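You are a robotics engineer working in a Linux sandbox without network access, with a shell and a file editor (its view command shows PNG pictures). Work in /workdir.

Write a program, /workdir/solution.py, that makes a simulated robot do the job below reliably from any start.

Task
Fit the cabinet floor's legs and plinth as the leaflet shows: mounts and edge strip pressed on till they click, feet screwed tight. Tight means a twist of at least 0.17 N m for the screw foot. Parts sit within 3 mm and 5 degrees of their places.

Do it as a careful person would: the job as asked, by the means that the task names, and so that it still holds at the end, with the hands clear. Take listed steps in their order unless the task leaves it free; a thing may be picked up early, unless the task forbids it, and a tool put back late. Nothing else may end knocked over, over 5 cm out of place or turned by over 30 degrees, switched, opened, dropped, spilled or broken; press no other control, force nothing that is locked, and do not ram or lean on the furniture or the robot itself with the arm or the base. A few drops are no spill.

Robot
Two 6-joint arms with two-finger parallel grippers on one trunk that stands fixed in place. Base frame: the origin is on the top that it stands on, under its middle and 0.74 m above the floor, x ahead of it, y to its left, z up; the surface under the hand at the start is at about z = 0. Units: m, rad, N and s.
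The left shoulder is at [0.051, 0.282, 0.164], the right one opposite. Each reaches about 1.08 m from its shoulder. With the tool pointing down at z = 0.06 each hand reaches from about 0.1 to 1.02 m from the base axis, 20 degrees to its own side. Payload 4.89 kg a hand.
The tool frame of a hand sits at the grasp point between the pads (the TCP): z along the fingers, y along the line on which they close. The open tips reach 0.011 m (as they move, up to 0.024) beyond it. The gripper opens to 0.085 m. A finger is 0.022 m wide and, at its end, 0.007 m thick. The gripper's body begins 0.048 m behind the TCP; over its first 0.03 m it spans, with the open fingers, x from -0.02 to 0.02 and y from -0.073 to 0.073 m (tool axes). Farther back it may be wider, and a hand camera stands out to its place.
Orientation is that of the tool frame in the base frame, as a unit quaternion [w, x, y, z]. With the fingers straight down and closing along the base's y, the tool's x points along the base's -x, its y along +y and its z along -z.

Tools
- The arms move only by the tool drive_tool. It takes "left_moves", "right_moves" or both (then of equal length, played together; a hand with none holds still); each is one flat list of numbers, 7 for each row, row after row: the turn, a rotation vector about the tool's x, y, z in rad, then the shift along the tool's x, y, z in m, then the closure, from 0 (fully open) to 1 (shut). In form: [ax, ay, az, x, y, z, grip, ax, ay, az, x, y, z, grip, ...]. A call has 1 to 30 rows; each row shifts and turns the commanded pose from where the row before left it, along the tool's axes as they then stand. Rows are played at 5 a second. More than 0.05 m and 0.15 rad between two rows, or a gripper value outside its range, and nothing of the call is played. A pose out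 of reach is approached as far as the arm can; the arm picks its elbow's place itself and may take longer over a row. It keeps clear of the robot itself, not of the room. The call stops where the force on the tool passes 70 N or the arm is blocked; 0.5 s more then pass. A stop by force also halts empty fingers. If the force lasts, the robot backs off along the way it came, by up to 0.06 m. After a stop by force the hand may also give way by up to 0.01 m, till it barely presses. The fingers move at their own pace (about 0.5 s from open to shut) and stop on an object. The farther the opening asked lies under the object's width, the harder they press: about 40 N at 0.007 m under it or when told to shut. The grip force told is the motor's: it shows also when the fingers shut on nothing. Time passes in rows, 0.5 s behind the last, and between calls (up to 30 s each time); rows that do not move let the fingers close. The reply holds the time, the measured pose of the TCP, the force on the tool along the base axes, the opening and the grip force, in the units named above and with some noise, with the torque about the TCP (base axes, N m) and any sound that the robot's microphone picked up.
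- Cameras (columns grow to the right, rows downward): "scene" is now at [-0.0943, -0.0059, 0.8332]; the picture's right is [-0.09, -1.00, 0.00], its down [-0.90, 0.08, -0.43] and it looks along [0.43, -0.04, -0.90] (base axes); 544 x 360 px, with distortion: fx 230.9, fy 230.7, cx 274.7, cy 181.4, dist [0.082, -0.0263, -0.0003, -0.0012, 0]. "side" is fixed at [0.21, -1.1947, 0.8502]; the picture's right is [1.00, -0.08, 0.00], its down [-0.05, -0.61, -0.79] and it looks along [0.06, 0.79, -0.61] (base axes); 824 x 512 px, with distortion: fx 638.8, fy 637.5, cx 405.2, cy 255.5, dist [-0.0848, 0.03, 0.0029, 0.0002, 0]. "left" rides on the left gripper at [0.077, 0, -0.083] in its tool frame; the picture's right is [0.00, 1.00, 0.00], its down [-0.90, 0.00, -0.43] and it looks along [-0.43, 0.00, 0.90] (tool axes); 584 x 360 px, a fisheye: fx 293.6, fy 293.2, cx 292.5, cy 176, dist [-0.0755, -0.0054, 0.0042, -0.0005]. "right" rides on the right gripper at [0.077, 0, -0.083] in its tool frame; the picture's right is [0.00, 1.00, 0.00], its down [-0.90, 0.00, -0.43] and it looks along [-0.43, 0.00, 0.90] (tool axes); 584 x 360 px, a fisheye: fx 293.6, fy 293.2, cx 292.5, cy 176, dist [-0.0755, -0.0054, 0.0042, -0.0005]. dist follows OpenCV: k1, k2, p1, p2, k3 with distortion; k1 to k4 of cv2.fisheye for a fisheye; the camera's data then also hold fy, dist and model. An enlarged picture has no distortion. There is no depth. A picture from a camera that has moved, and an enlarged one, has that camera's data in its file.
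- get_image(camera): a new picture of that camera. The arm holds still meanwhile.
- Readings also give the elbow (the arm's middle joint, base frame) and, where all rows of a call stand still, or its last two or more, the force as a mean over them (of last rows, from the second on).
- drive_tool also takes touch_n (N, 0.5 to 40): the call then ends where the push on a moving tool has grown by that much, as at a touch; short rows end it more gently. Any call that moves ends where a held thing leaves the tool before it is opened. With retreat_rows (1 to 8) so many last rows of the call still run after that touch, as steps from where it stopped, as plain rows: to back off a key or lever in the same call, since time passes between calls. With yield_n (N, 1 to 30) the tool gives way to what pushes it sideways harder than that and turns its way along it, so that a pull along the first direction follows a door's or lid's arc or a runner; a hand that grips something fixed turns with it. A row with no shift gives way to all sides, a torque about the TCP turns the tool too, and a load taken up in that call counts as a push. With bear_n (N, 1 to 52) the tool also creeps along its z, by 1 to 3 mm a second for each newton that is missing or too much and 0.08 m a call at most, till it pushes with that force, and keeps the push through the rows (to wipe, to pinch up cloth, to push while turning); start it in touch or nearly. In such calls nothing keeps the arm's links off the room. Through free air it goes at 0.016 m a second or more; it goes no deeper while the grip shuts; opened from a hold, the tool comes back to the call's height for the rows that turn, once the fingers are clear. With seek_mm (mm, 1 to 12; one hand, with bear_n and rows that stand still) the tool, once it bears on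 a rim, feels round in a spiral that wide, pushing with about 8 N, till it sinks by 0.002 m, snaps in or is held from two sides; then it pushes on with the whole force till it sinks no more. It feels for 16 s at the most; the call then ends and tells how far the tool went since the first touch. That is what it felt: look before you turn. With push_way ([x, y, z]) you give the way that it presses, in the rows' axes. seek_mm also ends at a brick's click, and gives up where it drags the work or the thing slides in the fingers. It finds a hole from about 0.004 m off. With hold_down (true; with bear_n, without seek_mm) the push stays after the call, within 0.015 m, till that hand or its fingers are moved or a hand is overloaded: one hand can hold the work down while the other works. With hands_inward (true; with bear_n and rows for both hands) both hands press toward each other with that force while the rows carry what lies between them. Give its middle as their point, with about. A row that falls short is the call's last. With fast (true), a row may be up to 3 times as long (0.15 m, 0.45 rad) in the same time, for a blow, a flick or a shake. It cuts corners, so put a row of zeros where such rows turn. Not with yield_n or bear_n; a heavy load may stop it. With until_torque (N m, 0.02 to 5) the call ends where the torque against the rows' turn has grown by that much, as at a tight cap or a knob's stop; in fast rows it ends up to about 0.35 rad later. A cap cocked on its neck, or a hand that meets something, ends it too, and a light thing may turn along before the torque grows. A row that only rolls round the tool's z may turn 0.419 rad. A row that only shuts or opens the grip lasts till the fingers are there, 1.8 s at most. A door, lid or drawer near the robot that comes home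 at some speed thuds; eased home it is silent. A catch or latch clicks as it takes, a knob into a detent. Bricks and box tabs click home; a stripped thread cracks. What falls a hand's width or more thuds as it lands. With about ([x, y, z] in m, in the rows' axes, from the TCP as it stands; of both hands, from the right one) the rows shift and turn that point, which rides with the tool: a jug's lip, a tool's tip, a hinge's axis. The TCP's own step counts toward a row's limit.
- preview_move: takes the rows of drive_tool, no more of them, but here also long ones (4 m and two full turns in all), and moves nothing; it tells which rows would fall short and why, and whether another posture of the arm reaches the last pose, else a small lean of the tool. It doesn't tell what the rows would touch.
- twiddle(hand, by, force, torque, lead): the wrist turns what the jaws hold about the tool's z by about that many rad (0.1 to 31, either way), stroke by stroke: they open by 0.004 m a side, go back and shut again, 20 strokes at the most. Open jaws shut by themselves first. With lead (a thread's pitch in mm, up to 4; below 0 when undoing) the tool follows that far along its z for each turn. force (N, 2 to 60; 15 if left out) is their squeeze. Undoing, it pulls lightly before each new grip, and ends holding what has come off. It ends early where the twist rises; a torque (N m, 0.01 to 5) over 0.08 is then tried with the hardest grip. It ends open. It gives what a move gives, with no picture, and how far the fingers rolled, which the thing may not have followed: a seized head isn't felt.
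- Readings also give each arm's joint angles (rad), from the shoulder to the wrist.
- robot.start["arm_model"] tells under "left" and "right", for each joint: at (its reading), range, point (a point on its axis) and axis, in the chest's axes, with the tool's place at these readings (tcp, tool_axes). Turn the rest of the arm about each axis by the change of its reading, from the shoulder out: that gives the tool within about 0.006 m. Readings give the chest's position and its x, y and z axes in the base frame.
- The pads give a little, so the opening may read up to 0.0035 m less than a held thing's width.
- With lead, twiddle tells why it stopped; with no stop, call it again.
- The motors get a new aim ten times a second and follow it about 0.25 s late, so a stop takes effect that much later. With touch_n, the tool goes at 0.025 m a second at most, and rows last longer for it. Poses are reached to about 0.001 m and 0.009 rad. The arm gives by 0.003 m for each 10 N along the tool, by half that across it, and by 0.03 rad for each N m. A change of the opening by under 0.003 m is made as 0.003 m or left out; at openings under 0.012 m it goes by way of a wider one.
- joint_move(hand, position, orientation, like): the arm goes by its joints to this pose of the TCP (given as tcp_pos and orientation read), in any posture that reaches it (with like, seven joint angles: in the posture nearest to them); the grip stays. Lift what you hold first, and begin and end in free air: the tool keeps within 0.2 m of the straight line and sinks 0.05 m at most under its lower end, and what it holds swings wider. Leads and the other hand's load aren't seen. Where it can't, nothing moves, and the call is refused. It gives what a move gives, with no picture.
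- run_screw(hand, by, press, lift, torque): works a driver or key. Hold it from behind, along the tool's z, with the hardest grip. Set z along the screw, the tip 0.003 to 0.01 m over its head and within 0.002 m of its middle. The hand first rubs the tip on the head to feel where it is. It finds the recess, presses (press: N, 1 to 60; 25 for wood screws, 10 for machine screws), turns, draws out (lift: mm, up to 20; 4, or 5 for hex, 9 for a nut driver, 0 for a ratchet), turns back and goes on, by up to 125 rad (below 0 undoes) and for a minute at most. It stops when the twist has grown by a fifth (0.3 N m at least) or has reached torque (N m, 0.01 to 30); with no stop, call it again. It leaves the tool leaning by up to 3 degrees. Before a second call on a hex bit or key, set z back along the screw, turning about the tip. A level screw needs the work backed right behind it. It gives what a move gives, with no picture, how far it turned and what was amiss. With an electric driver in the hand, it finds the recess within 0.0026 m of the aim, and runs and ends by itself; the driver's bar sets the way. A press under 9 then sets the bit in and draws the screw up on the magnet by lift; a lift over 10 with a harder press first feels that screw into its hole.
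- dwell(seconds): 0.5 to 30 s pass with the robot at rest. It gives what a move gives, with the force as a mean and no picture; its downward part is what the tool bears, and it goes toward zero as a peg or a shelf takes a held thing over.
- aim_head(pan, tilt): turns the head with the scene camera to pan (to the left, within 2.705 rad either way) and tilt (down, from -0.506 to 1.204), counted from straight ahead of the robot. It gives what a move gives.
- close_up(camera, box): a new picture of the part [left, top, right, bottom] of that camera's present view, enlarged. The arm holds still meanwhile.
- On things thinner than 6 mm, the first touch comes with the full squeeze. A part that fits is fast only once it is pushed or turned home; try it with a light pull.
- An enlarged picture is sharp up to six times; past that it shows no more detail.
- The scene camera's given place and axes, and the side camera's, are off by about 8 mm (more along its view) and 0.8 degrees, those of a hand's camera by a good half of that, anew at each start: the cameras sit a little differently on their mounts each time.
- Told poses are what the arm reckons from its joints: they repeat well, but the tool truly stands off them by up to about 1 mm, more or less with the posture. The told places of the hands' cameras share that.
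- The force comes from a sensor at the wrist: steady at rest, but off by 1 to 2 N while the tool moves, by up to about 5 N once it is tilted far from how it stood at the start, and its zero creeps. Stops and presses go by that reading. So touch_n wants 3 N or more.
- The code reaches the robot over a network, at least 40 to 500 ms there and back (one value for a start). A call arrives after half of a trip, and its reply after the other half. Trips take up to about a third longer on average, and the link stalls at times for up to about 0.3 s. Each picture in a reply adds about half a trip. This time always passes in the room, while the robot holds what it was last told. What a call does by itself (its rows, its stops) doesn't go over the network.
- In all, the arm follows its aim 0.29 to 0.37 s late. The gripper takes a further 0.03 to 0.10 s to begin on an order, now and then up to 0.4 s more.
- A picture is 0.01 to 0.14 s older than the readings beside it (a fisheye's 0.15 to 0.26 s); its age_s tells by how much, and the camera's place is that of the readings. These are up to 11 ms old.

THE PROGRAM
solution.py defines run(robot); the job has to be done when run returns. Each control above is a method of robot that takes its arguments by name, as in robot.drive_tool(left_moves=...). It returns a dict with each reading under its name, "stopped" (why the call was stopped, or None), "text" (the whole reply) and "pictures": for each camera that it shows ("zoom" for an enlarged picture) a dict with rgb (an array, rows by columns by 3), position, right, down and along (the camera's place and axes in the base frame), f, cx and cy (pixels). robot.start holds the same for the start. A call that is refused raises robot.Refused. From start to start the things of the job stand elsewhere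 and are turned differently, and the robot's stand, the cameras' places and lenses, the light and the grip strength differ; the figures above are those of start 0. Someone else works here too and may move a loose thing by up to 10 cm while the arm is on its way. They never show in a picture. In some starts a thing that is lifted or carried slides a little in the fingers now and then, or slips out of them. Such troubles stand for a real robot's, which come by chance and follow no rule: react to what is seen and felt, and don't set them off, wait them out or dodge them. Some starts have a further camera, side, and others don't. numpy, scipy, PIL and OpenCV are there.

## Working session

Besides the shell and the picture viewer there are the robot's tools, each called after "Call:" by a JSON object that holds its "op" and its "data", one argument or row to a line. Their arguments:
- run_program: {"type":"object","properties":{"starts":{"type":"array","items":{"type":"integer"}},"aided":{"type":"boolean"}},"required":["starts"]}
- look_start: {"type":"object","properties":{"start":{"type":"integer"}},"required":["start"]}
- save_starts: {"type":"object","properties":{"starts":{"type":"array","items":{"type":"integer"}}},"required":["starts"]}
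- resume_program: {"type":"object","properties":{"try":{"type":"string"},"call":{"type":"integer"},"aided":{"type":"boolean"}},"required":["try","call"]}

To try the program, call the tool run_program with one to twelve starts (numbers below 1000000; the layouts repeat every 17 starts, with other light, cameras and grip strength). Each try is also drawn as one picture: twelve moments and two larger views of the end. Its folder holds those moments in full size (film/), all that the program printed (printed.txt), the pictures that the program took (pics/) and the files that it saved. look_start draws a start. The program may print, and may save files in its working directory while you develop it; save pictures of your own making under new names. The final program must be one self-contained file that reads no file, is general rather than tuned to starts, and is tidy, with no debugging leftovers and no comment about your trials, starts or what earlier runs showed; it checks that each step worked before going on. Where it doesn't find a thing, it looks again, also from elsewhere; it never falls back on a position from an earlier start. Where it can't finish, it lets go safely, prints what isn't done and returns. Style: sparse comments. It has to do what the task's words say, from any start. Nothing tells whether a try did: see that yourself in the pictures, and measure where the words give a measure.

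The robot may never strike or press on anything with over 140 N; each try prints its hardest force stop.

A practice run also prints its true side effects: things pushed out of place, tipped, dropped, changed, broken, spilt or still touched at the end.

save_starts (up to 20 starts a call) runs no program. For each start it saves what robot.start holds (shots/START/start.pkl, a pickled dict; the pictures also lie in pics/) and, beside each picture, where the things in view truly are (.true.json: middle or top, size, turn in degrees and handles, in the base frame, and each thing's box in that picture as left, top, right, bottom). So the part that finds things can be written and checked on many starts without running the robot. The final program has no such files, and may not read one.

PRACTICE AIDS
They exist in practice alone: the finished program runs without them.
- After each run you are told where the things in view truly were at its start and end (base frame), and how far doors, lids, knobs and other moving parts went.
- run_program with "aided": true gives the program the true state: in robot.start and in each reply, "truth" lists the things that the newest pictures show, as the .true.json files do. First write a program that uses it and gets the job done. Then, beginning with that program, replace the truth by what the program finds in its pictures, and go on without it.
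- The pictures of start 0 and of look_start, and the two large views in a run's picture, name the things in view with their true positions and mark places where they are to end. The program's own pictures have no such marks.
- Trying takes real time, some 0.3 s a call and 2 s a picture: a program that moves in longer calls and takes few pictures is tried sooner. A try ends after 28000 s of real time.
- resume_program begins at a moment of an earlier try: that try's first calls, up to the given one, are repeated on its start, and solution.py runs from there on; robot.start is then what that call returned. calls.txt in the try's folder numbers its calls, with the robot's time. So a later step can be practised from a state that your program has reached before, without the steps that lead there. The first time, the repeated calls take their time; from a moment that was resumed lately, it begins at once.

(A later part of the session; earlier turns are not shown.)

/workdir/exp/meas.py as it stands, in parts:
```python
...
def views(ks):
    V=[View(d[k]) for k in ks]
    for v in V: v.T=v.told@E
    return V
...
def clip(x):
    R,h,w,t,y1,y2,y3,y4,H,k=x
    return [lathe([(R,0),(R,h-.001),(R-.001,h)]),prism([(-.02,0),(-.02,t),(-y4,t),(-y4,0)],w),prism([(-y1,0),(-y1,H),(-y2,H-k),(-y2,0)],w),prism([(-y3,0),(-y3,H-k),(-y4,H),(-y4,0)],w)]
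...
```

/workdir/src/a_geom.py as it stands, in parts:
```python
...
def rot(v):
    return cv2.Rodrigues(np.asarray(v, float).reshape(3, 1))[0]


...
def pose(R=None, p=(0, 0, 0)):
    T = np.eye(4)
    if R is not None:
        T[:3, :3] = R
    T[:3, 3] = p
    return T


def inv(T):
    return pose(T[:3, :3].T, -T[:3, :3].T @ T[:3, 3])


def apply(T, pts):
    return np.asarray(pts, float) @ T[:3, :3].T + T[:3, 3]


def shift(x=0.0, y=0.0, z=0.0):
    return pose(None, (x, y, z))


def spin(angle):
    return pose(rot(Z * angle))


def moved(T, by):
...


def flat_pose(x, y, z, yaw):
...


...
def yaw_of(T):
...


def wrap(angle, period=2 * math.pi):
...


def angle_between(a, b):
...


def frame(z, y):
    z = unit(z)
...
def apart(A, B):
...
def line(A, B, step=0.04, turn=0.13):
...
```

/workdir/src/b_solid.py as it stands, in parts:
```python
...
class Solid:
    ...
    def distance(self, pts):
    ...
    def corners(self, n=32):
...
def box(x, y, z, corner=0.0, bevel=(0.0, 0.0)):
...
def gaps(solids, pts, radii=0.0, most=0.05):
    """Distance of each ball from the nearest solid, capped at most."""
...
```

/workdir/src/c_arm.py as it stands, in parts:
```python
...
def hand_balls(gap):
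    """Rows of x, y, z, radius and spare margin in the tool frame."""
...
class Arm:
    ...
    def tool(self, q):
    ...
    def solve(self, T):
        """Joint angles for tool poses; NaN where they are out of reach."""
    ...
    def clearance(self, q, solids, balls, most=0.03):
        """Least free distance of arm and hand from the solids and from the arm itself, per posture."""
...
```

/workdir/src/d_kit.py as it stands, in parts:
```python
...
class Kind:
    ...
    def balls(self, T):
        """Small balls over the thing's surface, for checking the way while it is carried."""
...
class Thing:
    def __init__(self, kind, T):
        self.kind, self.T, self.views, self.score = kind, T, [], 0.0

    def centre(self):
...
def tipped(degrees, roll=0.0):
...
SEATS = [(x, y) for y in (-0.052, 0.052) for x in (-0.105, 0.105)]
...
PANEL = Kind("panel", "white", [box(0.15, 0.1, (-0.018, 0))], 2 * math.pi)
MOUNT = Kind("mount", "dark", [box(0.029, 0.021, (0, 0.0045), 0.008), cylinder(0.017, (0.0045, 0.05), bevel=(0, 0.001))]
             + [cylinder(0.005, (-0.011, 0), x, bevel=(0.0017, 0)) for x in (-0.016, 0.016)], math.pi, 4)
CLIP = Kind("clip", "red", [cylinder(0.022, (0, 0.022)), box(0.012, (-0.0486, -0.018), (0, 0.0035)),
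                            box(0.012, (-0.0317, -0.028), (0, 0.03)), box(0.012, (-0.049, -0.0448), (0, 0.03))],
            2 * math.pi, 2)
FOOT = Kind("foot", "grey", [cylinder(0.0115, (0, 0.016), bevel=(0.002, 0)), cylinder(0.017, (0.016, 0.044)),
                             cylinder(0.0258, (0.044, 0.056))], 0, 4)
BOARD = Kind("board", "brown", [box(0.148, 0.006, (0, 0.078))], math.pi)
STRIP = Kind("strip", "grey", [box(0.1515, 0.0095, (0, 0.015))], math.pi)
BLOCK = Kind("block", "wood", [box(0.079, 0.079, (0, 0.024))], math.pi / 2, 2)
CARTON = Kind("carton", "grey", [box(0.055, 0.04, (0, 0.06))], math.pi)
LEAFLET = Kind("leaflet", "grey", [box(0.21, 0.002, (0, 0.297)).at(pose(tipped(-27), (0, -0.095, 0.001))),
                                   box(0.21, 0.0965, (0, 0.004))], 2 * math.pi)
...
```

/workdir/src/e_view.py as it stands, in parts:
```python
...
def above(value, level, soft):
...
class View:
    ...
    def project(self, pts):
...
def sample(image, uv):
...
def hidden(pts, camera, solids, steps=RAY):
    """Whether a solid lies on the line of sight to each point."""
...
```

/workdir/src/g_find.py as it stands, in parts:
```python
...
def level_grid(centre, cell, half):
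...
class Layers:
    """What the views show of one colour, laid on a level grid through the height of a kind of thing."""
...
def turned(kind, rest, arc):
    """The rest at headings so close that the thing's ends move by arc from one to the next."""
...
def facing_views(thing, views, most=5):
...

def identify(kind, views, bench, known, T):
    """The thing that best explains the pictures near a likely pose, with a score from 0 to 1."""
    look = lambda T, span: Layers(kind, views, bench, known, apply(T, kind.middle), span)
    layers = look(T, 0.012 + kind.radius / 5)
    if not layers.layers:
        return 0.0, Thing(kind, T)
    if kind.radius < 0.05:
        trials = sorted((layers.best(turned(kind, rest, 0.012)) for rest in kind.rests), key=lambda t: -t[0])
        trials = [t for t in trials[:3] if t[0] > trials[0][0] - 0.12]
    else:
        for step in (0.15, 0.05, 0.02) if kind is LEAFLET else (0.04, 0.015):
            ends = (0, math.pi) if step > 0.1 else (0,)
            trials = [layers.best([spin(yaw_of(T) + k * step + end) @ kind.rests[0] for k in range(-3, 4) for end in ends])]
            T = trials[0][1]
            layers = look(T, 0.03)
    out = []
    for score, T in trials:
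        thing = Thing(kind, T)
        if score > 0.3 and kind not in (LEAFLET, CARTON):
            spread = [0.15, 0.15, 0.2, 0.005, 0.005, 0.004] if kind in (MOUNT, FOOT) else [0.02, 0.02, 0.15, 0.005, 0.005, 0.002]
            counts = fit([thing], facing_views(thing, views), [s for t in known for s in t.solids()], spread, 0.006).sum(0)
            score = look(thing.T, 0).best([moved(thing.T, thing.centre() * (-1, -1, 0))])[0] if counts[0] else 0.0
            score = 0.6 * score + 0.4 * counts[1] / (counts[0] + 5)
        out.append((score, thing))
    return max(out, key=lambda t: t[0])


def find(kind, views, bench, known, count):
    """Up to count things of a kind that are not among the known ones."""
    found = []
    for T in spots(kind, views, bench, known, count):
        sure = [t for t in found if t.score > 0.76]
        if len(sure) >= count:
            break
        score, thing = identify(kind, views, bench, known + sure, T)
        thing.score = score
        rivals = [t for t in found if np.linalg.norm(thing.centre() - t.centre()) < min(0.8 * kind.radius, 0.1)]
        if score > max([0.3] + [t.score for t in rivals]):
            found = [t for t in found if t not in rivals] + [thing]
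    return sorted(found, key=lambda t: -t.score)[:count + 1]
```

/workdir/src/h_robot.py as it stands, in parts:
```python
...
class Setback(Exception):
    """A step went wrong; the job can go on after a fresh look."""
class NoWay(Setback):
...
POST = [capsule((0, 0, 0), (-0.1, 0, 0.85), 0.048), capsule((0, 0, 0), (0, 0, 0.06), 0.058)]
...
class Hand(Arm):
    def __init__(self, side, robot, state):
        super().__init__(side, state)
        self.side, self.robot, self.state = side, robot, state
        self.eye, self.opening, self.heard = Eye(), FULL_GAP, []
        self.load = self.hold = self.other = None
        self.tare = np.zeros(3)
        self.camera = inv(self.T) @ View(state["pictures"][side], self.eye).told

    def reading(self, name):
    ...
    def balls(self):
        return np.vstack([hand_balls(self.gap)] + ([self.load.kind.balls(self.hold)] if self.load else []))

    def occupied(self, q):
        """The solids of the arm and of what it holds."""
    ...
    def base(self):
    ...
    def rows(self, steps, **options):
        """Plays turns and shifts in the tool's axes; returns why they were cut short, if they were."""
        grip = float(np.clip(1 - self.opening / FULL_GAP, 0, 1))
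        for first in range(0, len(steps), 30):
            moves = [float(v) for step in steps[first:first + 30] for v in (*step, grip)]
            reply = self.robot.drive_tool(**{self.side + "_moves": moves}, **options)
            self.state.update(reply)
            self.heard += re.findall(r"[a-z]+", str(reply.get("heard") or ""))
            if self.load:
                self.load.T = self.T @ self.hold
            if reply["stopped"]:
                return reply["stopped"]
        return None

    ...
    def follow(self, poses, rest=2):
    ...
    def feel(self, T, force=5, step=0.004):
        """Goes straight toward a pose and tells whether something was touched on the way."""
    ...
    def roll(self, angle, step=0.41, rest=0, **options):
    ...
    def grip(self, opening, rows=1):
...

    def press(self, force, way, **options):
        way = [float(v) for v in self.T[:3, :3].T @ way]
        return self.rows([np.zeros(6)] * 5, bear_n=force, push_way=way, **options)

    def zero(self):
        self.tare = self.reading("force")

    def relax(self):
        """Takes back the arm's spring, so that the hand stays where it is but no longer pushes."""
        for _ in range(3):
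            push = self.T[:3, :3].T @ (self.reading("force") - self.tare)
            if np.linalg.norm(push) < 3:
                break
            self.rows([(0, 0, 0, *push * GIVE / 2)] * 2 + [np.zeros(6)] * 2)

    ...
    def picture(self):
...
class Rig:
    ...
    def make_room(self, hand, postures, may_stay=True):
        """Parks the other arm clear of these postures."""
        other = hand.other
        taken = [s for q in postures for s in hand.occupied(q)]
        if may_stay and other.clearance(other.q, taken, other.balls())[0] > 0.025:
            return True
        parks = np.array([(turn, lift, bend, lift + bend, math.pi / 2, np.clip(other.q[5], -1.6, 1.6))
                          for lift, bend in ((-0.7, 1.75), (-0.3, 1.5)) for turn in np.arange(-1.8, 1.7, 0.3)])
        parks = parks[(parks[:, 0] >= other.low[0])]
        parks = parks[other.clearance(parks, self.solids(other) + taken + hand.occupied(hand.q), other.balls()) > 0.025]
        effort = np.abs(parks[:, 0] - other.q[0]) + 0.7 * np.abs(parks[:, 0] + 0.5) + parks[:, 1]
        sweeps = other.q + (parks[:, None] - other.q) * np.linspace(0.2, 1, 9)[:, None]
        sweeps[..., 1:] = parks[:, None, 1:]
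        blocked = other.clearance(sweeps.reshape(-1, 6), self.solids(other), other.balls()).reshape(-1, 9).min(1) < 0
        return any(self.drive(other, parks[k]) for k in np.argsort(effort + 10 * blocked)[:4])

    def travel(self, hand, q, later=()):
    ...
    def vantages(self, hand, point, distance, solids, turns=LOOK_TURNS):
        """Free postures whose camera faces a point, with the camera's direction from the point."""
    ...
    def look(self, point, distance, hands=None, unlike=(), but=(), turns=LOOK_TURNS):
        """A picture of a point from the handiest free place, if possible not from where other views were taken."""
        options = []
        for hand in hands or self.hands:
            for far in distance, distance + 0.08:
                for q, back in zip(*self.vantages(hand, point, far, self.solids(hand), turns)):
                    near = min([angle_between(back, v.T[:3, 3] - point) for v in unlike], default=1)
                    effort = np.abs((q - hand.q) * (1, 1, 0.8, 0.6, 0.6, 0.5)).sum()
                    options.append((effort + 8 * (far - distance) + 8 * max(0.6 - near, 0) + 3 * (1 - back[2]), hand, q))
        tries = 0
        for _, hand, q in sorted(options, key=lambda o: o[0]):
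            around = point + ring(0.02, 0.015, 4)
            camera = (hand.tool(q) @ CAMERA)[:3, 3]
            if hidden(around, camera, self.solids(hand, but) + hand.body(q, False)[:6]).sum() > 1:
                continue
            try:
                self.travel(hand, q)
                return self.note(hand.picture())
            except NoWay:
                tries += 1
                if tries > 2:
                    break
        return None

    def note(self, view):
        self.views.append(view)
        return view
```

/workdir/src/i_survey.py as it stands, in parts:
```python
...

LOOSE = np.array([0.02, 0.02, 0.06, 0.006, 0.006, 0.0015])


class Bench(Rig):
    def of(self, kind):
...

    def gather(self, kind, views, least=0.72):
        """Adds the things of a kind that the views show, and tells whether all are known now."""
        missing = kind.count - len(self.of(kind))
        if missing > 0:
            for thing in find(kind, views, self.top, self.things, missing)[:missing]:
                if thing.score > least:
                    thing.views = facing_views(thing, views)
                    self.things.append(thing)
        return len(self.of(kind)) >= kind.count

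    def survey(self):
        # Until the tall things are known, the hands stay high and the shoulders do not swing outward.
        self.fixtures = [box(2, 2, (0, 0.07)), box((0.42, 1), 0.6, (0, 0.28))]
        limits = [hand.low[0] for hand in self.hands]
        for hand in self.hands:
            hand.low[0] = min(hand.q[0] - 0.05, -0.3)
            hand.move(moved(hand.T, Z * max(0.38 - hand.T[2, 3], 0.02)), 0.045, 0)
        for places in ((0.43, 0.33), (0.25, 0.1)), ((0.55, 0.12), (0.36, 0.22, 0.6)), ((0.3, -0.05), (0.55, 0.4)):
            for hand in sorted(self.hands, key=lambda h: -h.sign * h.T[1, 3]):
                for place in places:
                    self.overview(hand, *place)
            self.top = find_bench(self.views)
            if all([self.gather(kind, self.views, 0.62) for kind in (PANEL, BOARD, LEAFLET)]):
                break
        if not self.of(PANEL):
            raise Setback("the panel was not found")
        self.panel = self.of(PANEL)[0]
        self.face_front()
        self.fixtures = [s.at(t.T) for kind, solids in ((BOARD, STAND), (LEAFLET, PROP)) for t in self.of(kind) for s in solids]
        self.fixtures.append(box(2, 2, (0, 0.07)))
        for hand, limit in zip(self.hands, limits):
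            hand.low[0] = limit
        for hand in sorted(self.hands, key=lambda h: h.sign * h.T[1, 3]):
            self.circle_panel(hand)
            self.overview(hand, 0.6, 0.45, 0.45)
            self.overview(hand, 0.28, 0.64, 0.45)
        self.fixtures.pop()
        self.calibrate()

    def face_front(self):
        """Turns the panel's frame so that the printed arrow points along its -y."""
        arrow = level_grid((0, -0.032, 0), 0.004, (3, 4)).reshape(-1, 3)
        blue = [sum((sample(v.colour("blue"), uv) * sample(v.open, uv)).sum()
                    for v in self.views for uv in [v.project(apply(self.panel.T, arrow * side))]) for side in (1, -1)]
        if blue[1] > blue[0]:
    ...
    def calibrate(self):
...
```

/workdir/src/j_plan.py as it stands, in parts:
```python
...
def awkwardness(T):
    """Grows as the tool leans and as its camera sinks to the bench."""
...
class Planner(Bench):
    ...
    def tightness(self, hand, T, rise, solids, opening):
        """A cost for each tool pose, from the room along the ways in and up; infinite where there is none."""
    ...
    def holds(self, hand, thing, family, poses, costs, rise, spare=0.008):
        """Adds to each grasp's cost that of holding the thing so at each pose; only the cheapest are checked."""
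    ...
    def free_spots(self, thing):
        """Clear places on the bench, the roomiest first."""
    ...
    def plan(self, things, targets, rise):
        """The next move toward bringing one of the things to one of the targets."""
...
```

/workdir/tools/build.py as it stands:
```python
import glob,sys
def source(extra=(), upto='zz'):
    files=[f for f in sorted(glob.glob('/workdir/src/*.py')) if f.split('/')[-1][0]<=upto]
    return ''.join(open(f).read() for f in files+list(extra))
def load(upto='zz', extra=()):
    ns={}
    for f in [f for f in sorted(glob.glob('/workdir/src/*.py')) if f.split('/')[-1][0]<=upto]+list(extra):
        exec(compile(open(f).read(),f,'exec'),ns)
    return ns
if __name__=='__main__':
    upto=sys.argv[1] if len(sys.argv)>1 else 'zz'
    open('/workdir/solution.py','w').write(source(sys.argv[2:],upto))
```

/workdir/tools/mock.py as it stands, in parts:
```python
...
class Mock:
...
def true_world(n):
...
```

```bash
cd /workdir && python - <<'EOF'
s=open('src/g_find.py').read()
a=s.index('def identify('); b=s.index('def find(')
s=s[:a]+'''def refine(thing, views, bench, known, doubt=1.0):
    """Fits a resting thing to the views and tells, from 0 to 1, how well it explains them."""
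    tilt, lift = (0.15, 0.004) if thing.kind in (MOUNT, FOOT) else (0.02, 0.002)
    spread = np.array([tilt * doubt, tilt * doubt, 0.2, 0.005, 0.005, lift * doubt])
    counts = fit([thing], views, [s for t in known for s in t.solids()], spread, 0.006).sum(0)
    layers = Layers(thing.kind, views, bench, known, thing.centre(), 0)
    if not counts[0] or not layers.layers:
        return 0.0
    return 0.6 * layers.best([moved(thing.T, thing.centre() * (-1, -1, 0))])[0] + 0.4 * counts[1] / (counts[0] + 5)


def identify(kind, views, bench, known, T):
    """The thing that best explains the pictures near a likely pose."""
    look = lambda T, span: Layers(kind, views, bench, known, apply(T, kind.middle), span)
    layers = look(T, 0.012 + kind.radius / 5)
    if not layers.layers:
        return Thing(kind, T)
    if kind.radius < 0.05:
        below = [t.T[2, 3] + t.kind.corners[0][:, 2].max() for t in known if t.kind in (PANEL, BLOCK)
                 and t.solids()[0].distance(layers.centre * (1, 1, 0) + 0.01 * Z) < 0]
        rests = kind.rests + [moved(rest, Z * level) for level in below[:1] for rest in kind.rests[:5]]
        trials = sorted((layers.best(turned(kind, rest, 0.012)) for rest in rests), key=lambda t: -t[0])
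        trials = [t for t in trials[:3] if t[0] > trials[0][0] - 0.12]
    else:
        for step in (0.15, 0.05, 0.02) if kind is LEAFLET else (0.04, 0.015):
            ends = (0, math.pi) if step > 0.1 else (0,)
            trials = [layers.best([spin(yaw_of(T) + k * step + end) @ kind.rests[0] for k in range(-3, 4) for end in ends])]
            T = trials[0][1]
            layers = look(T, 0.03)
    things = [Thing(kind, T, score) for score, T in trials]
    for thing in things:
        thing.views = facing_views(thing, views)
        if thing.score > 0.3 and kind not in (LEAFLET, CARTON):
            thing.score = refine(thing, thing.views, bench, known)
    return max(things, key=lambda t: t.score)


'''+s[b:]
s=s.replace('''        score, thing = identify(kind, views, bench, known + sure, T)
        thing.score = score
''','''        thing = identify(kind, views, bench, known + sure, T)
''').replace("        if score > max([0.3]","        if thing.score > max([0.3]")
open('src/g_find.py','w').write(s)
s=open('src/d_kit.py').read()
s=s.replace('''    def __init__(self, kind, T):
        self.kind, self.T, self.views, self.score = kind, T, [], 0.0''','''    def __init__(self, kind, T, score=0.0):
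        self.kind, self.T, self.views, self.score = kind, T, [], score''')
open('src/d_kit.py','w').write(s)

s=open('src/h_robot.py').read()
s=s.replace("self.load = self.hold = self.other = None\n        self.tare = np.zeros(3)","self.load = self.hold = self.other = self.exit = None\n        self.tare = np.zeros((2, 3))")
s=s.replace("return np.vstack([hand_balls(self.gap)] + ([self.load.kind.balls(self.hold)] if self.load else []))","if self.load:\n            return np.vstack([hand_balls(self.gap), self.load.kind.balls(self.hold)])\n        return hand_balls(self.opening)")
s=s.replace('''        self.tare = self.reading("force")
''','''        self.tare = np.array([self.reading("force"), self.reading("torque")])

    def twist(self):
        """The torque against a roll of the tool."""
        return (self.tare[1] - self.reading("torque")) @ self.T[:3, 2]
''').replace('(self.reading("force") - self.tare)','(self.reading("force") - self.tare[0])')
s=s.replace('''        other = hand.other
        taken =''','''        other = hand.other
        if other.load:
            return hand.clearance(postures, other.occupied(other.q), hand.balls()).min() > 0.02
        taken =''')
s=s.replace('''            for far in distance, distance + 0.08:
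                for q, back in zip(*self.vantages(hand, point, far, self.solids(hand), turns)):''','''            solids = self.solids(hand) + (hand.other.occupied(hand.other.q) if hand.other.load else [])
            for far in distance, distance + 0.08:
                for q, back in zip(*self.vantages(hand, point, far, solids, turns)):''')
s=s.replace('''            if hidden(around, camera, self.solids(hand, but) + hand.body(q, False)[:6]).sum() > 1:''','''            screens = self.solids(hand, but) + hand.body(q, False)[:6] + hand.other.body(hand.other.q)[:99 if hand.other.load else 0]
            if hidden(around, camera, screens).sum() > 1:''')
s=s.replace('''    def note(self, view):''','''    def go(self, hand, T, later=()):
        postures = hand.solve([T, *later])
        if np.isnan(postures).any():
            raise NoWay(f"a pose is out of the {hand.side} arm's reach")
        self.travel(hand, postures[0], postures[1:])

    def note(self, view):''')
open('src/h_robot.py','w').write(s)

s=open('src/i_survey.py').read()
a=s.index('    def gather('); b=s.index('    def survey(')
s=s[:a]+'''    def missing(self, kind):
        return kind.count - len(self.of(kind))

    def gather(self, kind, least=SURE):
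        """Adds the things of a kind that the recent views show; returns the doubtful ones."""
        found = find(kind, self.views, self.top, self.things, self.missing(kind)) if self.missing(kind) else []
        self.things += [t for t in found[:self.missing(kind)] if t.score > least]
        return [t for t in found if t.score <= least]

    def blind_spot(self, near, tried):
        """The place on the bench that the recent views show worst, by preference near a given one."""
        grid = level_grid((0.36, 0, 0.02), 0.04, (10, 20)).reshape(-1, 3)
        solids = self.blockers() + self.fixtures + POST + [s for hand in self.hands for s in hand.base()]
        grid = grid[(self.top.distance(grid) < -0.02) & (gaps(solids, grid) > -0.003)]
        seen = np.zeros(len(grid))
        for view in self.views:
            far = np.linalg.norm(grid - view.T[:3, 3], axis=1)
            clear = sample(view.open, view.project(grid)) * ~hidden(grid + 0.01 * Z, view.T[:3, 3], solids)
            seen += clear * above((view.T[2, 3] - 0.02) / far, 0.6, 0.1) * np.minimum(0.4 / far, 1) ** 2
        want = np.maximum(1.2 - seen, 0.02) * np.exp(-np.linalg.norm(grid - near, axis=1) / 0.25)
        close = np.exp(-np.linalg.norm(grid[:, None] - np.vstack([grid, *tried]), axis=2) ** 2 / 0.08 ** 2)
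        return grid[(close[:, :len(grid)] @ want / (1 + 5 * close[:, len(grid):].sum(1))).argmax()]

    def search(self, kind, near=(0.3, 0, 0), looks=12):
        """Looks about until all things of a kind are known."""
        tried = []
        for _ in range(looks):
            doubtful = self.gather(kind)
            if not self.missing(kind):
                return True
            places = [t.centre() for t in doubtful if t.score > 0.45
                      and sum(np.linalg.norm(t.centre() - p) < 0.04 for p in tried) < 2]
            tried.append(places[0] if places else self.blind_spot(near, tried))
            close = [v for v in self.views if np.linalg.norm(v.T[:3, 3] - tried[-1]) < 0.35]
            self.look(tried[-1], (0.2 if places else 0.3) + kind.radius, unlike=close)
        self.gather(kind, SURE - 0.1)
        return not self.missing(kind)

'''+s[b:]
s=s.replace('''            if all([self.gather(kind, self.views, 0.62) for kind in (PANEL, BOARD, LEAFLET)]):
                break''','''            for kind in PANEL, BOARD, LEAFLET:
                self.gather(kind, 0.62)
            if len(self.things) == 3:
                break''')
s=s.replace('''        self.calibrate()

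''','''        self.calibrate()
        for kind, least in (BLOCK, 0.55), (MOUNT, SURE), (STRIP, SURE), (CLIP, SURE), (FOOT, SURE), (CARTON, 0.5):
            self.gather(kind, least)
        for kind in BOARD, STRIP, MOUNT, CLIP, FOOT:
            self.search(kind, looks=4)

''',1)
s=s.replace("LOOSE = np.array([0.02, 0.02, 0.06, 0.006, 0.006, 0.0015])","LOOSE = np.array([0.02, 0.02, 0.06, 0.006, 0.006, 0.0015])\nSURE = 0.72")
open('src/i_survey.py','w').write(s)
EOF
cat > src/k_carry.py <<'EOF'


# ---------------------------------------------------------------- picking up and setting down

SQUEEZE = 0.008


def support(counts):
    return counts[:, 1].sum() / (counts[:, 0].sum() + 5)


class Carrier(Planner):
    def __init__(self, robot):
        super().__init__(robot)
        self.last_seen = {}

    def lose(self, thing, where):
        self.things.remove(thing)
        self.last_seen[thing.kind], self.views = where * (1, 1, 0), []

    def inspect(self, thing, view):
        """Checks a resting thing against a new picture and corrects its pose."""
        known = [t for t in self.things if t is not thing]
        seen = Thing(thing.kind, thing.T)
        seen.score = refine(seen, [view], self.top, known, 0.3)
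        if seen.score > SURE:
            seen.views = [view] + (thing.views[:4] if np.linalg.norm(seen.centre() - thing.centre()) < 0.003 else [])
            refine(seen, seen.views, self.top, known)
        else:
            second = self.look(thing.centre(), 0.17 + thing.kind.radius, unlike=[view], but=[thing])
            seen = identify(thing.kind, [view] + [second] * bool(second), self.top, known, thing.T)
            if seen.score < SURE - 0.1:
                self.lose(thing, thing.centre())
                raise Setback(f"a {thing.kind.name} is not where it was")
        thing.T, thing.views = seen.T, seen.views

    def fits(self, hand, T, but):
        return hand.clearance(hand.solve(T), self.solids(hand, but), hand_balls(hand.gap))[0] > -0.0005

    def take(self, move):
        """Picks a thing up; False if it lies otherwise than the move was planned for."""
        hand, thing = move.hand, move.thing
        planned = thing.T @ move.grasp
        hand.opening = move.opening
        self.go(hand, planned @ shift(z=-STAND_OFF), [planned, moved(planned, Z * LIFT)])
        self.inspect(thing, hand.picture())
        T = thing.T @ move.grasp
        dist, angle = apart(hand.T @ shift(z=STAND_OFF), T)
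        if dist > 0.012 or angle > 0.2 or not self.fits(hand, T, [thing]):
            return False
        hand.move(T @ shift(z=-0.05))
        hand.exit = T @ shift(z=-STAND_OFF)
        if hand.feel(T, 6) and apart(hand.T, T)[0] > 0.002:
            thing.views = []
            raise Setback(f"the fingers met something on the way to a {thing.kind.name}")
        hand.grip(move.width - SQUEEZE)
        self.views, thing.views = [], []
        if abs(hand.gap - move.width + 0.001) > 0.0035:
            hand.grip(move.opening)
            raise Setback(f"a {thing.kind.name} was not gripped well")
        hand.load, hand.hold, hand.exit = thing, inv(hand.T) @ thing.T, moved(T, Z * LIFT)
        hand.leave()
        return True

    def check_hold(self, hand, views):
        """Measures how the thing sits between the fingers."""
        thing, T = hand.load, hand.T
        if hand.dropped():
            raise Setback(f"a {thing.kind.name} slipped out")
        axes = frame(T[:3, 1], thing.T[:3, 2] + 0.01 * T[:3, 2])
        blockers, best = self.blockers([thing]), (0, thing.T)
        guesses = [(0, 0, 0)] + [(a, x, z) for a in (0, 0.2, -0.2) for x, z in
                                 ((0, 0), (0, 0.007), (0.007, 0.003), (-0.007, 0.003))][1:]
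        for angle, x, z in guesses:
            trial = Thing(thing.kind, T @ pose(rot(Y * angle), (x, 0, z)) @ hand.hold)
            score = support(fit([trial], views, blockers, [0.01, 0.08, 0.08, 0.003, 0.003, 0.0005], 0.005, axes))
            best = max(best, (score, trial.T), key=lambda b: b[0])
            if score > 0.7:
                break
        if best[0] > 0.4:
            thing.T, hand.hold = best[1], inv(T) @ best[1]
        return best[0]

    def let_go(self, hand):
        hand.relax()
        hand.grip(hand.opening + SQUEEZE + 0.008)
        hand.load, hand.exit = None, hand.T @ shift(z=-STAND_OFF)
        hand.leave()

    def set_down(self, hand, target):
        thing, T = hand.load, target @ inv(hand.hold)
        self.go(hand, moved(T, Z * LIFT), [T])
        self.check_hold(hand, [hand.picture()])
        T = target @ inv(hand.hold)
        if not self.fits(hand, T, []):
            T = hand.T @ shift(*hand.T[:3, :3].T @ Z * -LIFT)
        hand.exit = hand.T
        hand.move(moved(T, Z * 0.03))
        hand.zero()
        hand.feel(moved(T, Z * -0.006), 4, 0.003)
        self.let_go(hand)
        self.inspect(thing, self.note(hand.picture()))

    def recover(self):
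        """Brings the hands back into free air, empty."""
        for hand in self.hands:
            if hand.load and hand.dropped():
                self.lose(hand.load, hand.T[:3, 3])
                hand.load = None
            if hand.exit is not None:
                hand.relax()
                hand.leave()
        for hand in self.hands:
            if hand.load:
                self.set_down(hand, self.refuge(hand))

    def refuge(self, hand):
        """A pose on the bench in which the hand can leave what it holds."""
        thing, grasp = hand.load, inv(hand.hold)
        poses = np.array([moved(spin(k * math.pi / 6) @ rest, spot) for spot in self.free_spots(thing)
                          for rest in thing.kind.rests for k in range(12)])
        cost = awkwardness(poses @ grasp) + self.tightness(hand, poses @ grasp, LIFT, self.solids(hand), hand.gap + 0.008)
        if not np.isfinite(cost).any():
            raise NoWay(f"there is no room to set a {thing.kind.name} down")
        return poses[cost.argmin()]
EOF
cat > src/l_job.py <<'EOF'


# ---------------------------------------------------------------- the job

TIGHT = 0.22
SLIDE = np.array([0.003, 0.003, 0.05, 0.005, 0.005, 0.0008])


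class Slot:
    """A part's place in the panel's frame; entry is how far above it the part first meets its mate."""

    def __init__(self, kind, place, entry, spins):
        self.kind, self.entry, self.part, self.done = kind, entry, None, False
        self.places = [shift(*place) @ spin(2 * math.pi * k / spins) for k in range(spins)]
        self.place = self.places[0]


class Job(Carrier):
    def __init__(self, robot):
        super().__init__(robot)
        self.steps = [[Slot(MOUNT, (x, y, 0), 0.011, 2) for x, y in SEATS],
                      [Slot(CLIP, (x, y, 0.0045), 0.0455, 1) for x, y in SEATS[:2]],
                      [Slot(FOOT, (x, y, 0.034), 0.016, 24) for x, y in SEATS],
                      [Slot(BOARD, (0, -0.0902, 0.008), 0.0265, 2)],
                      [Slot(STRIP, (0, -0.0902, 0.0735), 0.0125, 2)]]
        self.slots = [slot for step in self.steps for slot in step]

    def assembly(self):
        return [self.panel] + [slot.part for slot in self.slots if slot.part]

    def loose(self, kind):
        return [t for t in self.of(kind) if t not in self.assembly()]

    def arrange(self):
        for slot in self.slots:
            if slot.part:
                slot.part.T = self.panel.T @ slot.place

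    def track(self, views):
        """Follows the panel, which slides a little whenever it is worked on."""
        body, before = [t for t in self.assembly() if t.kind in (PANEL, MOUNT, FOOT)], self.panel.T
        for reach in 0.005, 0.015:
            score = support(fit(body, views, self.blockers(body), SLIDE, reach))
            if score < 0.6:
                self.panel.T = before
            self.arrange()
            if score >= 0.6:
                return score
        raise Setback("the panel is not where it was")

    def line_up(self, hand, slot, target):
        """Brings the held part to just above its place, correcting by eye."""
        slot.place = min(slot.places, key=lambda place: apart(self.panel.T @ place, target)[1])
        goal = lambda height: self.panel.T @ shift(z=height) @ slot.place @ inv(hand.hold)
        self.go(hand, goal(slot.entry + 0.06), [goal(0)])
        hand.exit, views = hand.T, []
        for n in range(4):
            views.append(hand.picture())
            self.track(views[-2:])
            self.check_hold(hand, views[-1:])
            T = goal(slot.entry + 0.007)
            if np.isnan(hand.solve(goal(0))[0, 0]) or not self.fits(hand, T, []):
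                raise Setback(f"the {slot.kind.name} has shifted too far in the fingers")
            dist, angle = apart(hand.T, T)
            if n == 0:
                hand.move(goal(slot.entry + 0.05))
            hand.move(T)
            if dist < 0.0015 and angle < 0.03:
                break
        hand.zero()

    def height(self, hand, slot):
        """How far the held part is above its place."""
        return (inv(self.panel.T @ slot.place) @ hand.T @ hand.hold)[2, 3]

    def lower(self, hand, slot, height, force=5):
        up = self.panel.T[:3, 2]
        hand.feel(moved(hand.T, up * (height - self.height(hand, slot))), force, 0.003)
        return self.height(hand, slot)

    def click_in(self, hand, slot, attempt):
        self.lower(hand, slot, slot.entry - 0.004)
        hand.heard = []
        for force in 10, 32, 42, 52:
            seek = {"seek_mm": 4} if attempt > 1 and force == 32 else {}
            hand.press(force, -self.panel.T[:3, 2], **seek)
            if hand.clicked():
                return True
        return False

    def slide_on(self, hand, slot, attempt):
        if self.lower(hand, slot, -0.001) > 0.003:
            hand.press(10, -self.panel.T[:3, 2], **({"seek_mm": 3} if attempt else {}))
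        hand.relax()
        return self.height(hand, slot) < 0.003

    def push_in(self, hand, slot, attempt):
        self.lower(hand, slot, -0.001)
        for force in 10, 25, 40:
            hand.press(force, -self.panel.T[:3, 2])
            if self.height(hand, slot) < 0.002:
                return True
        return False

    def start_thread(self, hand, slot, attempt):
        return self.lower(hand, slot, 0.009, 4) < 0.0142

    def seat(self, hand, slot, target):
        engage = {MOUNT: self.click_in, CLIP: self.slide_on, FOOT: self.start_thread, BOARD: self.push_in,
                  STRIP: self.click_in}[slot.kind]
        for attempt in range(3):
            self.line_up(hand, slot, target)
            if engage(hand, slot, attempt):
                slot.part = hand.load
                break
            hand.relax()
            hand.leave()
        else:
            raise Setback(f"a {slot.kind.name} did not go in")
        if slot.kind is FOOT:
            slot.place, slot.turned = shift(z=0.012) @ slot.place, 0.0
            axis = inv(hand.hold)
            if axis[2, 2] < -0.999 and np.hypot(*axis[:2, 3]) < 0.0012:
                return
        self.let_go(hand)
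        self.arrange()
        self.track([hand.picture()])
        slot.done = slot.kind is not FOOT

    def free_arc(self, hand, foot, T):
        """Postures at the start and the end of the longest free tightening stroke about a tool pose."""
        rolls = np.linspace(hand.high[5], hand.low[5], 60)[::hand.sign]
        ends = hand.solve([T @ spin(a) for a in (0, 1)] + [moved(T, Z * -0.012) @ spin(a) for a in (0, 1)])
        postures = np.repeat(np.nanmax(np.r_[ends, ends * 0 - 9].reshape(2, 2, 2, 6), (0, 2))[:, None], 60, 1)
        postures[..., 5] = rolls
        free = (hand.clearance(postures, self.solids(hand, [foot]), hand_balls(0.064)).reshape(2, -1) > 0.004).all(0)
        edges = np.flatnonzero(np.diff(np.r_[0, free, 0])).reshape(-1, 2)
        first, last = max(edges, key=lambda e: e[1] - e[0], default=(0, 1))
        return postures[0, first:last]

    def take_head(self, slot):
        """Grips a foot that stands in its mount from straight above."""
        foot, grasp = slot.part, self.grasps[FOOT][0].T[0]
        arcs = [(self.free_arc(hand, foot, foot.T @ grasp), hand) for hand in self.hands]
        arc, hand = max(arcs, key=lambda a: len(a[0]) - 2 * np.abs(a[0][0] - a[1].q)[:3].sum())
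        if len(arc) < 10:
            raise NoWay("there is no room to turn a foot")
        grasp = inv(foot.T) @ hand.tool(arc[0])
        hand.opening = 0.066
        self.go(hand, foot.T @ grasp @ shift(z=-0.05), [hand.tool(q) for q in arc[::8]])
        self.track([hand.picture()])
        hand.exit = hand.T
        hand.move(foot.T @ grasp @ shift(z=-0.03))
        if hand.feel(foot.T @ grasp, 6):
            raise Setback("the fingers met something on the way to a foot")
        hand.zero()
        hand.grip(0.0516 - SQUEEZE)
        hand.load, hand.hold = foot, inv(hand.T) @ foot.T
        return hand

    def screw(self, slot):
        foot = slot.part
        hand = next((h for h in self.hands if h.load is foot), None) or self.take_head(slot)
        hand.load, hand.exit = None, moved(hand.T, Z * STAND_OFF)
        arc = self.free_arc(hand, foot, hand.T)
        self.make_room(hand, arc[::6])
        top = hand.T[2, 3]
        while not self.stroke(hand, slot, hand.sign * (hand.q[5] - arc[-1, 5])):
            if slot.turned > 30:
                raise Setback("a foot turns without getting tight")
            hand.grip(0.064)
            hand.roll(hand.sign * (hand.q[5] - arc[0, 5]), rest=1)
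            hand.grip(0.0516 - SQUEEZE)
        slot.place = shift(z=0.034 - slot.place[2, 3]) @ slot.place
        self.let_go(hand)
        self.arrange()
        self.track([hand.picture()])
        slot.done = True

    def stroke(self, hand, slot, angle):
        """Turns the gripped foot by up to an angle, slowly near the end of its thread; tells whether it is tight."""
        fast = float(np.clip(17.0 - slot.turned, 0, max(angle, 0)))
        for part, step in (fast, 0.25), (angle - fast, 0.08):
            if part > 0.05:
                before = hand.q[5]
                stopped = hand.roll(part, step, bear_n=4, until_torque=0.16)
                slot.turned += hand.sign * (before - hand.q[5])
                if stopped and self.tighten(hand):
                    return True
        return False

    def tighten(self, hand):
        twists = []
        for _ in range(6):
            hand.roll(0.04, 0.02, 2, bear_n=12)
            twists.append(hand.twist())
            if len(twists) > 2 and np.mean(twists[-3:]) > TIGHT:
                return True
        return False

    def advance(self, slot):
        """Makes one move toward filling a slot."""
        if not slot.part:
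            if not self.loose(slot.kind):
                self.search(slot.kind, self.last_seen.get(slot.kind, self.panel.centre()))
            if not self.loose(slot.kind):
                raise Setback(f"a {slot.kind.name} was not found")
            move = self.plan(self.loose(slot.kind), [self.panel.T @ place for place in slot.places], slot.entry + 0.06)
            if self.take(move):
                if move.final:
                    self.seat(move.hand, slot, move.target)
                else:
                    self.set_down(move.hand, move.target)
        if slot.part and not slot.done:
            self.screw(slot)

    def fill(self, slot):
        for _ in range(10):
            try:
                self.recover()
                self.advance(slot)
            except Setback as setback:
                print(f"Setback: {setback}")
            if slot.done:
                return True
        return False

    def work(self):
        self.survey()
        for step in self.steps:
            away = lambda slot: min(np.linalg.norm((self.panel.T @ slot.place)[:3, 3] - h.shoulder) for h in self.hands)
            if not all(self.fill(slot) for slot in sorted(step, key=away, reverse=True)):
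                return

    def finish(self):
        self.recover()
        for hand in self.hands:
            self.make_room(hand.other, [hand.other.q], False)


def run(robot):
    job = Job(robot)
    for part in job.work, job.finish:
        try:
            part()
        except (Setback, robot.Refused) as setback:
            print(f"Stopped: {setback}")
    undone = [slot.kind.name for slot in job.slots if not slot.done]
    print("Not fitted: " + ", ".join(undone) if undone else "All parts are fitted.")
EOF
python - <<'EOF'
s=open('/workdir/src/h_robot.py').read()
s=s.replace('''    def press(self, force''','''    def leave(self):
        """Backs out of a tight place."""
        way_out, self.exit = self.exit, None
        self.follow(line(self.T, way_out, 0.02, 0.12))

    def dropped(self):
        return self.gap < self.opening + 0.002

    def clicked(self):
        return "snap" in self.heard or "click" in self.heard

    def press(self, force''')
open('/workdir/src/h_robot.py','w').write(s)
EOF
```

```text
(no output)
```

```bash
cd /workdir && python - <<'EOF'
s=open('src/l_job.py').read()
s=s.replace('''        ends = hand.solve([T @ spin(a) for a in (0, 1)] + [moved(T, Z * -0.012) @ spin(a) for a in (0, 1)])
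        postures = np.repeat(np.nanmax(np.r_[ends, ends * 0 - 9].reshape(2, 2, 2, 6), (0, 2))[:, None], 60, 1)
''','''        levels = [np.fmax(*hand.solve([moved(T, Z * -depth) @ spin(a) for a in (0, 1)])) for depth in (0, 0.012)]
        postures = np.repeat(np.array(levels)[:, None], 60, 1)
''')
s=s.replace('''            slot.place, slot.turned = shift(z=0.012) @ slot.place, 0.0
            axis = inv(hand.hold)
            if axis[2, 2] < -0.999 and np.hypot(*axis[:2, 3]) < 0.0012:
                return
        self.let_go(hand)
        self.arrange()
        self.track([hand.picture()])
        slot.done = slot.kind is not FOOT
''','''            slot.place, grasp = shift(z=0.012) @ slot.place, inv(hand.hold)
            rolls = self.free_arc(hand, slot.part, hand.T)[:, 5]
            if (grasp[2, 2] < -0.999 and np.hypot(*grasp[:2, 3]) < 0.0012 and len(rolls) > 25
                    and np.abs(rolls - hand.q[5]).min() < 0.1):
                return
        slot.done = slot.kind is not FOOT
        self.withdraw(hand)

    def withdraw(self, hand):
        self.let_go(hand)
        self.arrange()
        self.track([hand.picture()])
''')
s=s.replace('''        top = hand.T[2, 3]
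''','')
s=s.replace('''        slot.place = shift(z=0.034 - slot.place[2, 3]) @ slot.place
        self.let_go(hand)
        self.arrange()
        self.track([hand.picture()])
        slot.done = True
''','''        slot.place, slot.done = shift(z=0.034 - slot.place[2, 3]) @ slot.place, True
        self.withdraw(hand)
''')
s=s.replace("self.kind, self.entry, self.part, self.done = kind, entry, None, False","self.kind, self.entry, self.part, self.turned, self.done = kind, entry, None, 0.0, False")
s=s.replace("max(arcs, key=lambda a: len(a[0]) - 2 * np.abs(a[0][0] - a[1].q)[:3].sum())","max(arcs, key=lambda a: len(a[0]) - 2 * np.abs(a[0][:1] - a[1].q)[:, :3].sum())")
s=s.replace("default=(0, 1))","default=(0, 0))")
open('src/l_job.py','w').write(s)
s=open('src/k_carry.py').read()
s=s.replace('''            if hand.exit is not None:
                hand.relax()
''','''            if hand.exit is not None:
                hand.relax()
                if not hand.load and hand.reading("grip_force") > 10:
                    hand.grip(hand.gap + 0.008)
''')
s=s.replace("            T = hand.T @ shift(*hand.T[:3, :3].T @ Z * -LIFT)\n","            T = moved(hand.T, Z * -LIFT)\n")
open('src/k_carry.py','w').write(s)
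EOF
cat > exp/dbg.py <<'EOF'


# ================================================================ development only
import time, traceback, pickle
LOG = open('log.txt', 'w')
def log(*a): print('%5.0f' % Spy.now, '#%d' % Spy.calls, *a, file=LOG, flush=True)
mm = lambda v: '(' + ','.join('%.1f' % (1000 * x) for x in np.atleast_1d(v)) + ')'
dg = lambda a: '%.1f' % math.degrees(a)
NAMES = {'panel': 'cabinet', 'mount': 'leg mount', 'clip': 'plinth clip', 'foot': 'screw foot', 'board': 'plinth board', 'strip': 'plinth edge'}
class Spy:
    now, calls, truth = 0.0, 0, []
    def __init__(s, r): s.r, s.start, s.Refused = r, r.start, r.Refused
    def __getattr__(s, name):
        def call(**kw):
            out = getattr(s.r, name)(**kw); Spy.calls += 1; Spy.now = out.get('time', Spy.now)
            if name == 'get_image': Spy.truth = out.get('truth') or []
            if name == 'drive_tool':
                side = 'left' if 'left_moves' in kw else 'right'; opt = {k: v for k, v in kw.items() if 'moves' not in k and k != 'push_way'}
                if out.get('heard') or opt or out['stopped']:
                    log('    ', side[0], opt, len(kw[side + '_moves']) // 7, 'p', mm(out[side + '_tcp_pos']), 'F', out[side + '_force'], 'T', out[side + '_torque'], 'gap', out[side + '_finger_gap'], 'q5', out[side + '_joint angles'][6], 'HEARD ' + str(out['heard']) if out.get('heard') else '', (out['stopped'] or '')[:110])
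            return out
        return call
def err(t):
    c = [u for u in Spy.truth if u['name'].startswith(NAMES.get(t.kind.name, '?'))]
    if not c: return 'at ' + mm(t.centre())
    u = min(c, key=lambda u: np.linalg.norm(u['centre'] - t.centre()))
    T = flat_pose(0, 0, 0, math.radians(u['yaw'])) @ pose(tipped(u.get('tilt', 0)))
    yaw = wrap(yaw_of(t.T) - math.radians(u['yaw']), math.pi) if t.kind.period else 0
    return 'err %s yaw %s tilt %s/%s' % (mm(t.centre() - u['centre']), dg(yaw), dg(angle_between(t.T[:3, 2], Z)), u.get('tilt', 0))
def spy(cls, name, show):
    old = getattr(cls, name)
    def new(s, *a, **k):
        t = time.process_time()
        try: out = old(s, *a, **k)
        except Setback as e: log(name, 'SETBACK', e); raise
        text = show(s, out, *a, **k)
        if text: log(name, text, '[%.1fs]' % (time.process_time() - t) if time.process_time() - t > 2 else '')
        return out
    setattr(cls, name, new)
ln = lambda T: round(math.degrees(angle_between(T[:3, 2], -Z)))
spy(Job, 'survey', lambda s, o: ' '.join('%s%d%s' % (t.kind.name[:2], 100 * t.score, mm(t.centre()).replace('.0', '')) for t in s.things))
spy(Job, 'plan', lambda s, m, *a: '%s %s %s cost %.1f w%d lean %d,%d %s to %s' % (m.hand.side, m.thing.kind.name, mm(m.thing.centre()), m.cost, 1000 * m.width, ln(m.thing.T @ m.grasp), ln(m.target @ m.grasp), 'FINAL' if m.final else 'detour', mm(m.target[:3, 3])))
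spy(Job, 'inspect', lambda s, o, t, v: err(t))
spy(Job, 'take', lambda s, o, m: '%s gap %.1f' % (o, 1000 * m.hand.gap))
spy(Job, 'check_hold', lambda s, o, h, v: '%.2f %s hold %s' % (o, err(h.load), mm(inv(h.hold)[:3, 3])))
spy(Job, 'track', lambda s, o, v: '%.2f %s at %s %s' % (o, err(s.panel), mm(s.panel.T[:3, 3]), dg(yaw_of(s.panel.T))))
spy(Job, 'lower', lambda s, o, *a: mm(o))
spy(Job, 'search', lambda s, o, k, *a, **kw: '' if o and not a else '%s %s' % (k.name, o))
spy(Job, 'look', lambda s, o, p, *a, **k: '%s %s' % (mm(p), bool(o)))
spy(Job, 'free_arc', lambda s, o, h, *a: '%s %d' % (h.side, len(o)))
spy(Job, 'stroke', lambda s, o, h, slot, a: '%s turned %.1f' % (o, slot.turned))
for _n in 'click_in', 'slide_on', 'push_in', 'start_thread': spy(Job, _n, lambda s, o, h, slot, n: '%s h %s' % (o, mm(s.height(h, slot))))
spy(Job, 'fill', lambda s, o, slot: '======== %s %s' % (slot.kind.name, o))
spy(Job, 'recover', lambda s, o: '')
_run = run
def run(robot):
    try: _run(Spy(robot))
    except Exception: log(traceback.format_exc()); print(traceback.format_exc()[-600:])
    log('cpu', time.process_time())
EOF
cat > exp/smoke.py <<'EOF'
import sys; sys.path[:0]=['tools']
import os
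from mock import *
ns=Job.__init__.__globals__
n=int(sys.argv[1]); R=Mock(n); J=Job(R); world=true_world(n)
def fake_find(kind,views,bench,known,count):
    out=[t for t in world if t.kind is kind and t not in known]
    for t in out: t.score=0.9
    return out
ns['find']=fake_find; ns['find_bench']=lambda v:box((-0.07,0.77),(-0.7,0.7),1)
ns['fit']=lambda things,views,*a,**k:np.full((len(views),2),100.)
ns['refine']=lambda *a,**k:0.9
J.face_front=lambda:None
ns['Hand'].dropped=lambda s:False; ns['Hand'].clicked=lambda s:True; ns['Hand'].twist=lambda s:0.3
ns['Hand'].gap=property(lambda s:s.opening+(0.008 if getattr(s,'sq',0) else 0))
og=ns['Hand'].grip
def g(s,o,rows=1): s.sq=o<s.opening; og(s,o,rows)
ns['Hand'].grip=g
ost=Job.stroke
Job.stroke=lambda s,h,slot,a: ost(s,h,slot,a) or slot.turned>19
of=Job.fill
def fill(s,slot):
    t=time.time(); r=of(s,slot); print(slot.kind.name[0],r,'%.0f/%.0fs'%(R.r['time'],time.time()-t),end=' | ',flush=True); return r
Job.fill=fill
J.work(); J.finish(); print('end',R.r['time'])
EOF
OMP_NUM_THREADS=1 python exp/smoke.py 0
```

```text
m True 202/1s | m True 253/0s | m True 385/4s | m True 470/2s | c True 521/1s | c True 572/0s | f True 664/2s | f True 767/2s | f True 854/1s | f True 983/1s | b True 1030/1s | s True 1072/0s | end 1074.200000000051
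```

```bash
cd /workdir && python tools/build.py zz exp/dbg.py
```

```text
(no output)
```

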